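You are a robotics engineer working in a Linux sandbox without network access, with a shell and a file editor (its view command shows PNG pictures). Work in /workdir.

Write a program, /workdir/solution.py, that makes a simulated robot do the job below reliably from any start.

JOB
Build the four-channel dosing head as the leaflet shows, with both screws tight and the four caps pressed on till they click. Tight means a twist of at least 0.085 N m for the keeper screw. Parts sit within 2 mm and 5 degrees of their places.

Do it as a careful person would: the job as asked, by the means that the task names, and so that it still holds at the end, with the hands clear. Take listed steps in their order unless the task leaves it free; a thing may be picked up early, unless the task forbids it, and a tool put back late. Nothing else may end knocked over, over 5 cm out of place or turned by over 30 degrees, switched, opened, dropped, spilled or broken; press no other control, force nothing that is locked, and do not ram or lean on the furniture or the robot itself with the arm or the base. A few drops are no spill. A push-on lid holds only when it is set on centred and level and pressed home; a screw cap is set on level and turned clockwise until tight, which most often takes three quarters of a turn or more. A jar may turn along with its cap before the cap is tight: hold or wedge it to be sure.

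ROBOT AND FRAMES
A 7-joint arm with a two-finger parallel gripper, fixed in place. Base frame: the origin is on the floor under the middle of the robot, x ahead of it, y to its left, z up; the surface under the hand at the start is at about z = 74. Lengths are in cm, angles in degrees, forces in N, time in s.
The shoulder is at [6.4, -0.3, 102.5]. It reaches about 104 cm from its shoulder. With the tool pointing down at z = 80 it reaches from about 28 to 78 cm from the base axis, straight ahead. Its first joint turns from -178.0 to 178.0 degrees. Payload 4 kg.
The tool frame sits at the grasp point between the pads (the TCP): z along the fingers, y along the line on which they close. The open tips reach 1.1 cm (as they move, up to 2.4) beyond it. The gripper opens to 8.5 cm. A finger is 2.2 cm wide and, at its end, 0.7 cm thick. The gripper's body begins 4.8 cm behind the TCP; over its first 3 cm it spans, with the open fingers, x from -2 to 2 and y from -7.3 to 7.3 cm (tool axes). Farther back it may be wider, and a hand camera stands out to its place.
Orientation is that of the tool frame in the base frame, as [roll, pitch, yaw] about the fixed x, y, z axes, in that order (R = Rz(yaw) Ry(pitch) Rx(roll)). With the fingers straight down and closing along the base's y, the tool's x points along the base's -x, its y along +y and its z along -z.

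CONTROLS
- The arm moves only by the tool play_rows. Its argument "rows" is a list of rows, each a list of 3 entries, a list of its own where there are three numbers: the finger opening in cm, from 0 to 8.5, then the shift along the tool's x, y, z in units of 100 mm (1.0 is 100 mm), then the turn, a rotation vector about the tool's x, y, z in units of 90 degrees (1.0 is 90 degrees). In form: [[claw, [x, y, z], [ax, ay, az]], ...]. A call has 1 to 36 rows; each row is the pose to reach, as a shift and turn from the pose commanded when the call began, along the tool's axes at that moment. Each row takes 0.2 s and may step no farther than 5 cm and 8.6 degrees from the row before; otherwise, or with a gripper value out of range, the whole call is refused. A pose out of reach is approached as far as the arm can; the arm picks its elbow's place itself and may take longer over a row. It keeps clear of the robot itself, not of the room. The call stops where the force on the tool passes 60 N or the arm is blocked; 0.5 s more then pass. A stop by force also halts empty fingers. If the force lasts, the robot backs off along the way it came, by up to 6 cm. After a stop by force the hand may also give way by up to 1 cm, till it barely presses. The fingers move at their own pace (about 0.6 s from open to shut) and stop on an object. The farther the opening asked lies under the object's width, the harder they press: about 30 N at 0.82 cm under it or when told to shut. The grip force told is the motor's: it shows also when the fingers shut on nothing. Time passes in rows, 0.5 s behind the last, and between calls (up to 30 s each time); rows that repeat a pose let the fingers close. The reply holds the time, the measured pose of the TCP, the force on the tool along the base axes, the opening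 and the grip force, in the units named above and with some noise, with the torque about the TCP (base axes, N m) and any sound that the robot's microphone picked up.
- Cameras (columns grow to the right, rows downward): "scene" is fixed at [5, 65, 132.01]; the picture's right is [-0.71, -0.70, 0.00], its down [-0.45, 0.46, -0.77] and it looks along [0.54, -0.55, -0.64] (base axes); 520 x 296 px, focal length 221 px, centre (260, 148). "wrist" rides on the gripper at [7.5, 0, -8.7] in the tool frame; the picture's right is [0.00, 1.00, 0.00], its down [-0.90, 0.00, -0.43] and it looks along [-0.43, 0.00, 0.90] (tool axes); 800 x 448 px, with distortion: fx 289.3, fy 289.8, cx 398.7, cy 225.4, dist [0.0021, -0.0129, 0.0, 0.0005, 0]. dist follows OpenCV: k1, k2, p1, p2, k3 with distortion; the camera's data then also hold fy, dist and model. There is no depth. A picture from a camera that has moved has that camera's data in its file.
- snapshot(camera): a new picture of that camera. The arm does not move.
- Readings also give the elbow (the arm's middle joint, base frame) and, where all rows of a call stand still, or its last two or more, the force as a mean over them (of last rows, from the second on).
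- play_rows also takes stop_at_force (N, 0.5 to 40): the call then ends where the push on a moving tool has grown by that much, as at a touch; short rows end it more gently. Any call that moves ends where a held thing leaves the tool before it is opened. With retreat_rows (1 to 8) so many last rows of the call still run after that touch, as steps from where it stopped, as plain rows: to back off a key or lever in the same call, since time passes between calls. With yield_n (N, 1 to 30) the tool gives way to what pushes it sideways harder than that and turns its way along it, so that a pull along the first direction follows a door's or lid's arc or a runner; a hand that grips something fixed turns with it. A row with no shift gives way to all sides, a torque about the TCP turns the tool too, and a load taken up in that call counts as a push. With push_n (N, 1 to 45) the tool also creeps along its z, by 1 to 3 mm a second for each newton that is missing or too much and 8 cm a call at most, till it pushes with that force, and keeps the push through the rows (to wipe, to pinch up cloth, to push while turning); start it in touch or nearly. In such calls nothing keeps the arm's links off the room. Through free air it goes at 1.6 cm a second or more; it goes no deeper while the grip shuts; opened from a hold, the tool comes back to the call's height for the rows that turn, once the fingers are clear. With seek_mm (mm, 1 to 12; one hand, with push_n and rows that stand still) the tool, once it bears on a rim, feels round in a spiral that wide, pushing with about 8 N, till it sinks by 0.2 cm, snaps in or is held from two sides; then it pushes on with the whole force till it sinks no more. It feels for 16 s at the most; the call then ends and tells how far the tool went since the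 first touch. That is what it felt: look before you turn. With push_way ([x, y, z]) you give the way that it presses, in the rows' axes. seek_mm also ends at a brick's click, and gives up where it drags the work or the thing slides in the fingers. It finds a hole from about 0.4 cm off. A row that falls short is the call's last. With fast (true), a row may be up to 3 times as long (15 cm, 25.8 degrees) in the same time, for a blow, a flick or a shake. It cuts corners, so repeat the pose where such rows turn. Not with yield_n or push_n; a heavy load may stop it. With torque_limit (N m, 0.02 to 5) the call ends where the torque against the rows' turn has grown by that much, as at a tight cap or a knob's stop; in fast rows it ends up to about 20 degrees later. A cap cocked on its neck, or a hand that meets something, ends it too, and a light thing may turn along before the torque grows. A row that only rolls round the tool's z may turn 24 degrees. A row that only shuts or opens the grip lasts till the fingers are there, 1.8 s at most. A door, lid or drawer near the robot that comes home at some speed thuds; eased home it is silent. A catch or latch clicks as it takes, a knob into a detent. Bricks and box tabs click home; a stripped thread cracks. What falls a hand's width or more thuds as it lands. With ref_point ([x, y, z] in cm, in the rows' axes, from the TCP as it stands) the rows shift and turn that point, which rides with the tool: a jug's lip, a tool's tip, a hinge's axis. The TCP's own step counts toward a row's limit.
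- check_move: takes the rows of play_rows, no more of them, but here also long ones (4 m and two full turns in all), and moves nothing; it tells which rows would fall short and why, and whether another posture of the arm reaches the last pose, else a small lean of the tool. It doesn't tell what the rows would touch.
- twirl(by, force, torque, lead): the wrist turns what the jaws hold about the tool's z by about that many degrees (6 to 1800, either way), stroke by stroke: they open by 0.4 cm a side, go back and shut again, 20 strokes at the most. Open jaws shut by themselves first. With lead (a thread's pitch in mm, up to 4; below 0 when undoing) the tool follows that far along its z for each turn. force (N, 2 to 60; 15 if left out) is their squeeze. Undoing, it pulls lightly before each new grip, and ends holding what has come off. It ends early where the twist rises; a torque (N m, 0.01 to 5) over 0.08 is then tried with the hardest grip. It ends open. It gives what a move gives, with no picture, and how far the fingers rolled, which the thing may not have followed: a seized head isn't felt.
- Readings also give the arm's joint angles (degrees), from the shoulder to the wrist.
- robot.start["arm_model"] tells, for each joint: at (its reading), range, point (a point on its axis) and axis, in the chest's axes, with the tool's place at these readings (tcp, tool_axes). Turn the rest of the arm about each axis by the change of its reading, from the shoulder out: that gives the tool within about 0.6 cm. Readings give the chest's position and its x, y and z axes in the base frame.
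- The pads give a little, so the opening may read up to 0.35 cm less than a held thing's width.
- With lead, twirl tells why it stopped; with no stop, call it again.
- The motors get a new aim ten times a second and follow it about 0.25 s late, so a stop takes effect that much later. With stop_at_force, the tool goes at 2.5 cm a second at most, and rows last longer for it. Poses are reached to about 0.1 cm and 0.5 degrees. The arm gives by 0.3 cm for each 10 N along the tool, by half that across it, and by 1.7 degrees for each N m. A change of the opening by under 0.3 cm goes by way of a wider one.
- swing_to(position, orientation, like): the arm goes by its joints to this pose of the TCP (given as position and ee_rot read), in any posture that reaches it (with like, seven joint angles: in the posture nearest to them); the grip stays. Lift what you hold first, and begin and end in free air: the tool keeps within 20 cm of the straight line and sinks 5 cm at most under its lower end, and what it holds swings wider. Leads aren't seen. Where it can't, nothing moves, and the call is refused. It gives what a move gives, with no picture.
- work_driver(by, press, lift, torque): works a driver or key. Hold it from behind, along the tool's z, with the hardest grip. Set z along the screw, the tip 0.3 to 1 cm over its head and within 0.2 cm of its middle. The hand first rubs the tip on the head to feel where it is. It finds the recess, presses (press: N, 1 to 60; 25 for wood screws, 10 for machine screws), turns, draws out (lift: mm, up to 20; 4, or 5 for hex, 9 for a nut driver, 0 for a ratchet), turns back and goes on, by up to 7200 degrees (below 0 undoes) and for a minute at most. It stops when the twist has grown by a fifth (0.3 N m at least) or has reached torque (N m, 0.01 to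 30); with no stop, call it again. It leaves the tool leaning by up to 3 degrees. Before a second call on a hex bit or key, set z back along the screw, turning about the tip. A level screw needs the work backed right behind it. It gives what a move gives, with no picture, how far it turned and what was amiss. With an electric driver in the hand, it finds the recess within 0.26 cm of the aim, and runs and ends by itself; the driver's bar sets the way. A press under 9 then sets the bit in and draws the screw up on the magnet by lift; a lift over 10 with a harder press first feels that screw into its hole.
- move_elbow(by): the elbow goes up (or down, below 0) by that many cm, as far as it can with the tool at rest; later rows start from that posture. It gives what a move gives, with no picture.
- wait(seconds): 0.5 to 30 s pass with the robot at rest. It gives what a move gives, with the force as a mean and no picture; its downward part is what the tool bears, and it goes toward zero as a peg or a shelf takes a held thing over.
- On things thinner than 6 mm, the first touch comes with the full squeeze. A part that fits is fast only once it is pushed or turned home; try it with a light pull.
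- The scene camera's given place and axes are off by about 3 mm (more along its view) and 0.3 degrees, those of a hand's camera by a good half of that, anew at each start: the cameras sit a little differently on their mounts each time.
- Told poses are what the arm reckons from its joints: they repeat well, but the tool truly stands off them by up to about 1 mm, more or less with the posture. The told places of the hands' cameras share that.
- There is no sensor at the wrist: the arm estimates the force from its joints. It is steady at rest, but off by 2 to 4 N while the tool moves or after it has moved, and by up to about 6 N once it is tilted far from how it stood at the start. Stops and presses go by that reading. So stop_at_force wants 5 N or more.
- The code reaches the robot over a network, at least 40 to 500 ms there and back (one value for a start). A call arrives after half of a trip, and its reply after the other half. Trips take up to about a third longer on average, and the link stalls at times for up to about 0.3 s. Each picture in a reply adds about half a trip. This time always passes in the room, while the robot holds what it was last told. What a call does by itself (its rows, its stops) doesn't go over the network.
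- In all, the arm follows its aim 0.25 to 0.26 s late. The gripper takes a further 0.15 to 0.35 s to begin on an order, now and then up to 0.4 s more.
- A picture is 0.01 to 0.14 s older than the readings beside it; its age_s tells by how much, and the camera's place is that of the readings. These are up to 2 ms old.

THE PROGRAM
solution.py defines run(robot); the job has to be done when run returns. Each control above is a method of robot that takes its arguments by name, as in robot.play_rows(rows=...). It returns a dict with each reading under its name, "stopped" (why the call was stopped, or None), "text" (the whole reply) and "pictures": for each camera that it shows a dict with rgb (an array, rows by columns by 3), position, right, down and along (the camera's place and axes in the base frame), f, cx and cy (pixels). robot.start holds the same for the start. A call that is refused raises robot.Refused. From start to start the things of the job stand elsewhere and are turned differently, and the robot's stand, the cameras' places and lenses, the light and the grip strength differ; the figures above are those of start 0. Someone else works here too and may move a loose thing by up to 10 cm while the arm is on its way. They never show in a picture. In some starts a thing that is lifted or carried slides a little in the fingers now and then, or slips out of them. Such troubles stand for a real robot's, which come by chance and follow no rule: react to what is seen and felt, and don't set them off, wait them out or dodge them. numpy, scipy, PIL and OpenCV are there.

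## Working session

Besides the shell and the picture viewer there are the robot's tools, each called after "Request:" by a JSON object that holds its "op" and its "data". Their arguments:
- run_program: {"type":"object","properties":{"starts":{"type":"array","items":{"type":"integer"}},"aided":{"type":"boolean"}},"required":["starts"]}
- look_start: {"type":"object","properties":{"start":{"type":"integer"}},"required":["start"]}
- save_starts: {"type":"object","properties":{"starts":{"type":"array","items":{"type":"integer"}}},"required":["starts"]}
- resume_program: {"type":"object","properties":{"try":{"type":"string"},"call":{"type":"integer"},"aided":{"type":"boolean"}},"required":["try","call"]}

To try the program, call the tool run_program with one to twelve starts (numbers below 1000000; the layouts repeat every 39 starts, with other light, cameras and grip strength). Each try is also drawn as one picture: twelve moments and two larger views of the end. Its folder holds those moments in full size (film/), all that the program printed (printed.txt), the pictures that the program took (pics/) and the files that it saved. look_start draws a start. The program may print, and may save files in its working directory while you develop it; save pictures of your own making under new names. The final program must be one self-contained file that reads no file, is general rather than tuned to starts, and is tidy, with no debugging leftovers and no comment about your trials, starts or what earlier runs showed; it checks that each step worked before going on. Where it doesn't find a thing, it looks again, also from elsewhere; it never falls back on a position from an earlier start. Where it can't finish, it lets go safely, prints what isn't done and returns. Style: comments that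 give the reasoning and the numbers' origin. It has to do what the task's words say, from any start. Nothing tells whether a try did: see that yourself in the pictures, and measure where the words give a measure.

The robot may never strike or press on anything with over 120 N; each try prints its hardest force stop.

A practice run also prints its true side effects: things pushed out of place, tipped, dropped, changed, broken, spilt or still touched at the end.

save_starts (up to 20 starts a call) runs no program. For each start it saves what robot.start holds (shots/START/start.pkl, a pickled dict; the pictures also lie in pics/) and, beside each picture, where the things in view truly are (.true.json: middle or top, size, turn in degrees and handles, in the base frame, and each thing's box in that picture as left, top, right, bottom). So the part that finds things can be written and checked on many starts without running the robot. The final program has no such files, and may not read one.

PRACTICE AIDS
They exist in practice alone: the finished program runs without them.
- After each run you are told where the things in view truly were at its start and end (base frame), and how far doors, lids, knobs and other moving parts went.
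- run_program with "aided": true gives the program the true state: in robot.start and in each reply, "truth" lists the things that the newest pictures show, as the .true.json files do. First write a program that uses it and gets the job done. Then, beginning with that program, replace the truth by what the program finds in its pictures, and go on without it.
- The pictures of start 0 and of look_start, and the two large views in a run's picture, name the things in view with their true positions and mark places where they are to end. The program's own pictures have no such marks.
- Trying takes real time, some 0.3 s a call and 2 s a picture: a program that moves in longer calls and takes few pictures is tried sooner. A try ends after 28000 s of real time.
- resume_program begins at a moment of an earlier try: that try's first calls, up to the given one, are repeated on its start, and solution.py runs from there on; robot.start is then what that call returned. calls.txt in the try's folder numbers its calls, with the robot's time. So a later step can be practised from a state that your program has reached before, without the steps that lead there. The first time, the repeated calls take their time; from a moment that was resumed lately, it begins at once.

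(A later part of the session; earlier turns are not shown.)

Request:
{"op": "run_program", "data": {"starts": [145,146,147,148,149]}}

```text
start 145: the program ran to its end; ended at 1629 s after 443 calls; force stops 0; side effects: none; picture: runs/039_start145/film.png
truly, at the start (base frame, cm): wide syringe barrel middle [59.0, 14.4, 78.2], turned -72.0 degrees; wide plunger middle [54.8, -35.4, 78.6], turned -95.0 degrees; narrow syringe barrel middle [56.6, 21.6, 78.2], turned -72.0 degrees; narrow plunger middle [55.5, -27.9, 78.6], turned -95.0 degrees; narrow syringe barrel middle [57.8, 18.0, 78.2], turned -72.0 degrees; narrow plunger middle [55.2, -31.7, 78.6], turned -95.0 degrees; wide syringe barrel middle [60.2, 10.8, 78.2], turned -72.0 degrees; wide plunger middle [54.5, -39.2, 78.6], turned -95.0 degrees; keeper plate middle [40.6, 11.1, 74.6], turned 163.0 degrees; drive bar middle [35.1, -9.7, 75.7], turned -97.0 degrees; retaining cap middle [61.1, -8.7, 74.7], turned -23.0 degrees; retaining cap middle [64.1, -27.6, 74.7], turned -45.0 degrees; retaining cap middle [29.0, -21.6, 74.7], turned 159.0 degrees; retaining cap middle [57.7, -16.1, 74.7], turned -56.0 degrees; keeper screw middle [31.2, -25.1, 75.0], turned -162.0 degrees; keeper screw middle [44.1, -46.6, 75.0], turned -13.0 degrees
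truly, at the end (base frame, cm): wide syringe barrel middle [48.5, -14.4, 81.0], turned -153.0 degrees; wide plunger middle [48.5, -5.5, 83.8], turned -102.0 degrees; narrow syringe barrel middle [48.5, -8.5, 81.0], turned 149.0 degrees; narrow plunger middle [48.5, -8.5, 83.8], turned -120.0 degrees; narrow syringe barrel middle [48.5, -11.5, 81.0], turned -90.0 degrees; narrow plunger middle [48.5, -11.5, 83.8], turned -135.0 degrees; wide syringe barrel middle [48.5, -5.5, 81.0], turned -52.0 degrees; wide plunger middle [54.5, -39.2, 78.6], turned -95.0 degrees; keeper plate middle [48.5, -9.9, 83.8], turned 90.0 degrees; drive bar middle [35.1, -9.7, 75.7], turned -97.0 degrees; retaining cap middle [61.1, -8.7, 74.7], turned -23.0 degrees; retaining cap middle [64.1, -27.6, 74.7], turned -45.0 degrees; retaining cap middle [29.0, -21.6, 74.7], turned 159.0 degrees; retaining cap middle [57.7, -16.1, 74.7], turned -56.0 degrees; keeper screw middle [48.5, -16.9, 83.6], turned 0.0 degrees; green hex driver middle [42.6, -37.7, 79.7], turned -15.0 degrees
Trying again: the part slipped out of the fingers
Stopped because no blue plunger can be found that the hand could take. Not done: plunger 4, drive bar, cap 1, cap 2, cap 3, cap 4.

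start 146: the program ran to its end; ended at 4676 s after 1048 calls; force stops 0; side effects: none; picture: runs/039_start146/film.png
truly, at the start (base frame, cm): wide syringe barrel middle [38.2, 52.0, 78.2], turned -37.0 degrees; wide plunger middle [69.9, 16.1, 78.6], turned -47.0 degrees; narrow syringe barrel middle [32.1, 56.6, 78.2], turned -37.0 degrees; narrow plunger middle [64.6, 21.6, 78.6], turned -47.0 degrees; narrow syringe barrel middle [35.1, 54.3, 78.2], turned -37.0 degrees; narrow plunger middle [67.2, 18.8, 78.6], turned -47.0 degrees; wide syringe barrel middle [41.2, 49.8, 78.2], turned -37.0 degrees; wide plunger middle [72.5, 13.3, 78.6], turned -47.0 degrees; keeper plate middle [30.5, 33.4, 75.0], turned 31.0 degrees; drive bar middle [41.2, 18.7, 75.7], turned -43.0 degrees; retaining cap middle [39.2, 11.5, 74.7], turned 107.0 degrees; retaining cap middle [65.1, 36.5, 74.7], turned 57.0 degrees; retaining cap middle [43.4, 6.4, 74.7], turned 118.0 degrees; retaining cap middle [57.2, -6.3, 74.7], turned -170.0 degrees; keeper screw middle [63.5, 32.6, 75.0], turned -38.0 degrees; head stand middle [48.4, 27.2, 81.8], turned -45.0 degrees
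truly, at the end (base frame, cm): wide syringe barrel middle [45.1, 30.2, 81.0], turned 171.0 degrees; wide plunger middle [51.4, 23.9, 83.8], turned -88.0 degrees; narrow syringe barrel middle [47.3, 28.2, 81.0], turned -170.0 degrees; narrow plunger middle [47.3, 28.2, 83.8], turned -68.0 degrees; narrow syringe barrel middle [49.4, 26.0, 81.0], turned -150.0 degrees; narrow plunger middle [49.4, 26.1, 83.8], turned -89.0 degrees; wide syringe barrel middle [51.4, 23.8, 81.0], turned -118.0 degrees; wide plunger middle [45.2, 30.2, 83.8], turned -53.0 degrees; keeper plate middle [48.4, 27.1, 83.9], turned -46.0 degrees; drive bar middle [48.7, 27.3, 89.0], turned -49.0 degrees; retaining cap middle [39.2, 11.5, 74.7], turned 107.0 degrees; retaining cap middle [65.1, 36.5, 74.7], turned 57.0 degrees; retaining cap middle [43.4, 6.4, 74.7], turned 118.0 degrees; retaining cap middle [57.2, -6.3, 74.7], turned -170.0 degrees; keeper screw middle [53.1, 22.1, 83.6], turned 13.0 degrees; keeper screw middle [43.5, 32.0, 83.8], turned 96.0 degrees
Trying again: the part slipped out of the fingers
Trying again: the driver does not come out of the screw
Trying again: the part slipped out of the fingers
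Trying again: the drive bar is not where it was put
Trying again: the drive bar is not where it was put
Trying again: the drive bar is not where it was put
Stopped because the drive bar could not be brought back in time. Not done: drive bar, cap 1, cap 2, cap 3, cap 4.

start 147: the program ran to its end; ended at 2377 s after 558 calls; force stops 0; side effects: none; picture: runs/039_start147/film.png
truly, at the start (base frame, cm): wide syringe barrel middle [31.0, 53.8, 78.2], turned -62.0 degrees; wide plunger middle [67.4, 19.6, 78.6], turned -60.0 degrees; narrow syringe barrel middle [27.4, 60.5, 78.2], turned -62.0 degrees; narrow plunger middle [63.7, 26.2, 78.6], turned -60.0 degrees; narrow syringe barrel middle [29.2, 57.2, 78.2], turned -62.0 degrees; narrow plunger middle [65.6, 22.9, 78.6], turned -60.0 degrees; wide syringe barrel middle [32.8, 50.5, 78.2], turned -62.0 degrees; wide plunger middle [69.3, 16.3, 78.6], turned -60.0 degrees; keeper plate middle [24.1, 40.6, 74.6], turned -137.0 degrees; drive bar middle [36.8, 22.6, 75.7], turned -45.0 degrees; retaining cap middle [28.3, 36.2, 74.7], turned -30.0 degrees; retaining cap middle [39.4, 11.7, 74.7], turned -87.0 degrees; retaining cap middle [72.5, -2.8, 74.7], turned 113.0 degrees; keeper screw middle [46.1, 11.8, 75.0], turned 109.0 degrees; keeper screw middle [66.4, -4.6, 75.0], turned 172.0 degrees; green hex driver middle [62.0, 11.8, 79.7], turned 46.0 degrees
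truly, at the end (base frame, cm): keeper plate middle [44.9, 30.8, 83.8], turned 135.0 degrees; drive bar middle [45.0, 30.8, 86.6], turned -45.0 degrees; retaining cap middle [41.8, 34.0, 87.9], turned -120.0 degrees; retaining cap middle [43.9, 31.9, 87.9], turned -132.0 degrees; retaining cap middle [46.1, 29.7, 87.9], turned 83.0 degrees; retaining cap middle [48.2, 27.7, 87.9], turned -22.0 degrees; head stand middle [44.9, 30.8, 81.8], turned -45.0 degrees; green hex driver middle [62.3, 12.0, 79.7], turned 46.0 degrees; plate rest middle [36.8, 22.7, 74.6], turned -45.0 degrees; screw holder middle [59.3, 14.8, 75.7], turned -44.0 degrees; plunger holder middle [66.5, 21.3, 75.9], turned -61.0 degrees; leaflet middle [61.8, 58.6, 87.3], turned -54.0 degrees; plate rest middle [27.9, 45.6, 74.6], turned -45.0 degrees; barrel holder middle [30.1, 55.5, 76.5], turned -62.0 degrees
Trying again: the driver does not take hold of the screw

start 148: the program ran to its end; ended at 1924 s after 559 calls; force stops 0; side effects: none; picture: runs/039_start148/film.png
truly, at the start (base frame, cm): wide syringe barrel middle [45.7, 49.6, 78.2], turned -39.0 degrees; wide plunger middle [74.4, 20.7, 78.6], turned -51.0 degrees; narrow syringe barrel middle [39.8, 54.4, 78.2], turned -39.0 degrees; narrow plunger middle [69.6, 26.6, 78.6], turned -51.0 degrees; narrow syringe barrel middle [42.7, 52.0, 78.2], turned -39.0 degrees; narrow plunger middle [72.0, 23.7, 78.6], turned -51.0 degrees; wide syringe barrel middle [48.6, 47.2, 78.2], turned -39.0 degrees; wide plunger middle [76.8, 17.7, 78.6], turned -51.0 degrees; keeper plate middle [18.8, 42.5, 74.3], turned -42.0 degrees; drive bar middle [35.5, 26.6, 75.7], turned -42.0 degrees; retaining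 cap middle [58.8, 25.7, 74.7], turned 28.0 degrees; retaining cap middle [59.9, 30.1, 74.7], turned -67.0 degrees; retaining cap middle [56.5, 31.7, 74.7], turned 115.0 degrees; retaining cap middle [33.6, 14.4, 74.7], turned 133.0 degrees; keeper screw middle [73.5, 10.8, 75.0], turned 120.0 degrees; keeper screw middle [58.3, 0.5, 75.0], turned -64.0 degrees
truly, at the end (base frame, cm): keeper plate middle [44.9, 30.7, 83.8], turned 135.0 degrees; drive bar middle [44.9, 30.7, 86.6], turned -45.0 degrees; retaining cap middle [43.8, 31.7, 87.9], turned -22.0 degrees; retaining cap middle [46.0, 29.7, 87.9], turned -127.0 degrees; retaining cap middle [48.1, 27.5, 87.9], turned -21.0 degrees; head stand middle [44.9, 30.7, 81.8], turned -45.0 degrees; green hex driver middle [59.3, 8.9, 79.7], turned 16.0 degrees; plate rest middle [35.4, 26.5, 74.6], turned -42.0 degrees; screw holder middle [58.3, 12.8, 75.7], turned -73.0 degrees; barrel holder middle [44.2, 50.7, 76.5], turned -39.0 degrees; plunger holder middle [73.2, 22.2, 75.9], turned -51.0 degrees; leaflet middle [60.4, 57.9, 87.3], turned -45.0 degrees; plate rest middle [27.9, 45.6, 74.6], turned -45.0 degrees

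start 149: the program ran to its end; ended at 2398 s after 698 calls; force stops 0; side effects: none; picture: runs/039_start149/film.png
truly, at the start (base frame, cm): wide syringe barrel middle [30.8, 67.3, 78.2], turned -49.0 degrees; wide plunger middle [68.5, 31.2, 78.6], turned -68.0 degrees; narrow syringe barrel middle [25.8, 73.0, 78.2], turned -49.0 degrees; narrow plunger middle [65.6, 38.2, 78.6], turned -68.0 degrees; narrow syringe barrel middle [28.3, 70.1, 78.2], turned -49.0 degrees; narrow plunger middle [67.1, 34.7, 78.6], turned -68.0 degrees; wide syringe barrel middle [33.4, 64.4, 78.2], turned -49.0 degrees; wide plunger middle [70.0, 27.6, 78.6], turned -68.0 degrees; keeper plate middle [14.5, 48.7, 74.3], turned -24.0 degrees; drive bar middle [39.2, 30.2, 75.7], turned -49.0 degrees; retaining cap middle [71.2, 7.7, 74.7], turned 108.0 degrees; retaining cap middle [21.8, 43.5, 74.7], turned 163.0 degrees; retaining cap middle [37.7, 19.2, 74.7], turned 128.0 degrees; retaining cap middle [32.0, 24.9, 74.7], turned -161.0 degrees; keeper screw middle [42.4, 19.4, 75.0], turned -147.0 degrees; keeper screw middle [42.5, 13.1, 75.0], turned 56.0 degrees
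truly, at the end (base frame, cm): keeper plate middle [41.4, 41.4, 83.8], turned -46.0 degrees; drive bar middle [41.4, 41.4, 86.6], turned -45.0 degrees; retaining cap middle [42.5, 40.3, 87.9], turned -147.0 degrees; retaining cap middle [44.7, 38.3, 87.9], turned 68.0 degrees; retaining cap middle [40.4, 42.5, 87.9], turned -139.0 degrees; head stand middle [41.4, 41.4, 81.8], turned -45.0 degrees; plate rest middle [39.2, 30.3, 74.6], turned -49.0 degrees; green hex driver middle [62.2, 20.7, 79.7], turned -122.0 degrees; screw holder middle [58.9, 22.9, 75.7], turned -32.0 degrees; plunger holder middle [67.8, 32.9, 75.9], turned -68.0 degrees; leaflet middle [64.9, 64.5, 87.3], turned -39.0 degrees; plate rest middle [24.4, 56.2, 74.6], turned -45.0 degrees
Trying again: the part slipped out of the fingers
Trying again: the part slipped out of the fingers
Trying again: the part slipped out of the fingers
Trying again: the part slipped out of the fingers
```

```bash
cd /workdir; md5sum solution.py; python -c "
import cv2,numpy as np
cv2.imwrite('v/a.png',np.vstack([cv2.imread('runs/039_start%d/film.png'%s)[618:] for s in (148,149)]))"
```

```text
b1997a3550ddc43c0cfad39096f2a946  solution.py
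```

View /workdir/v/a.png

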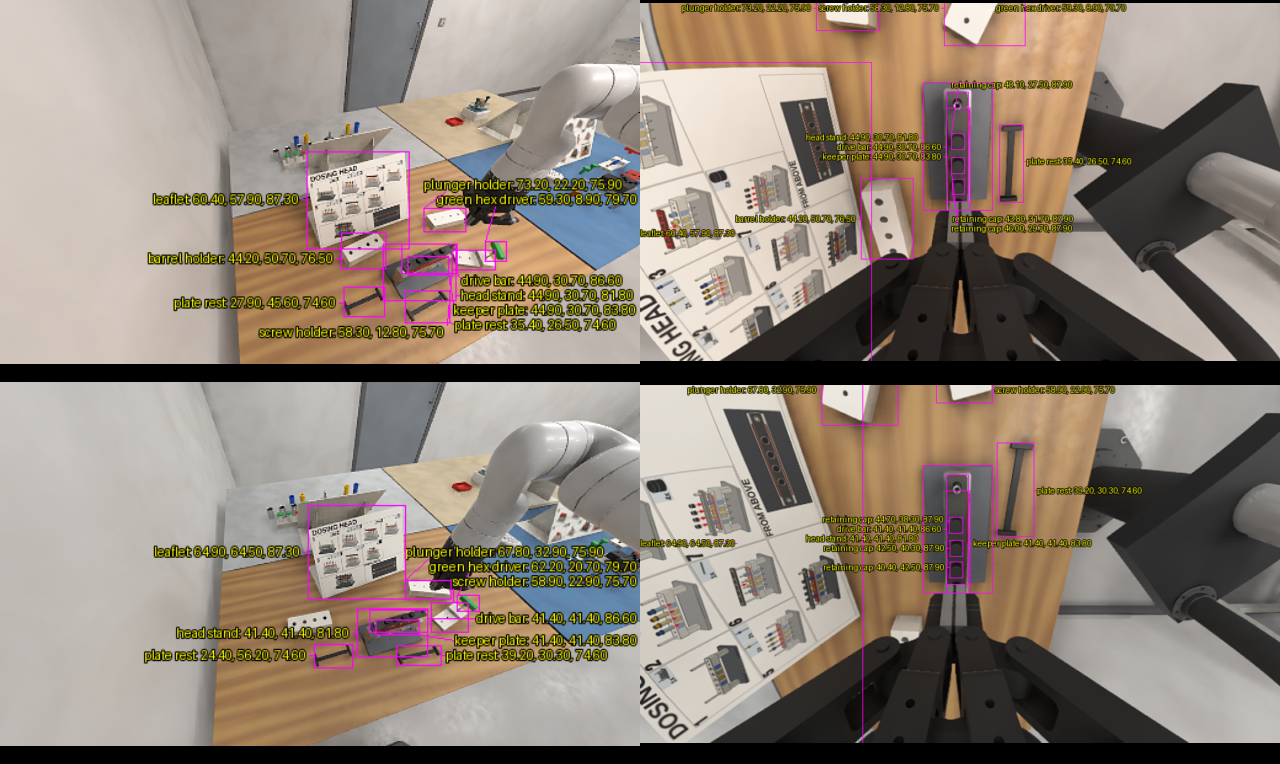

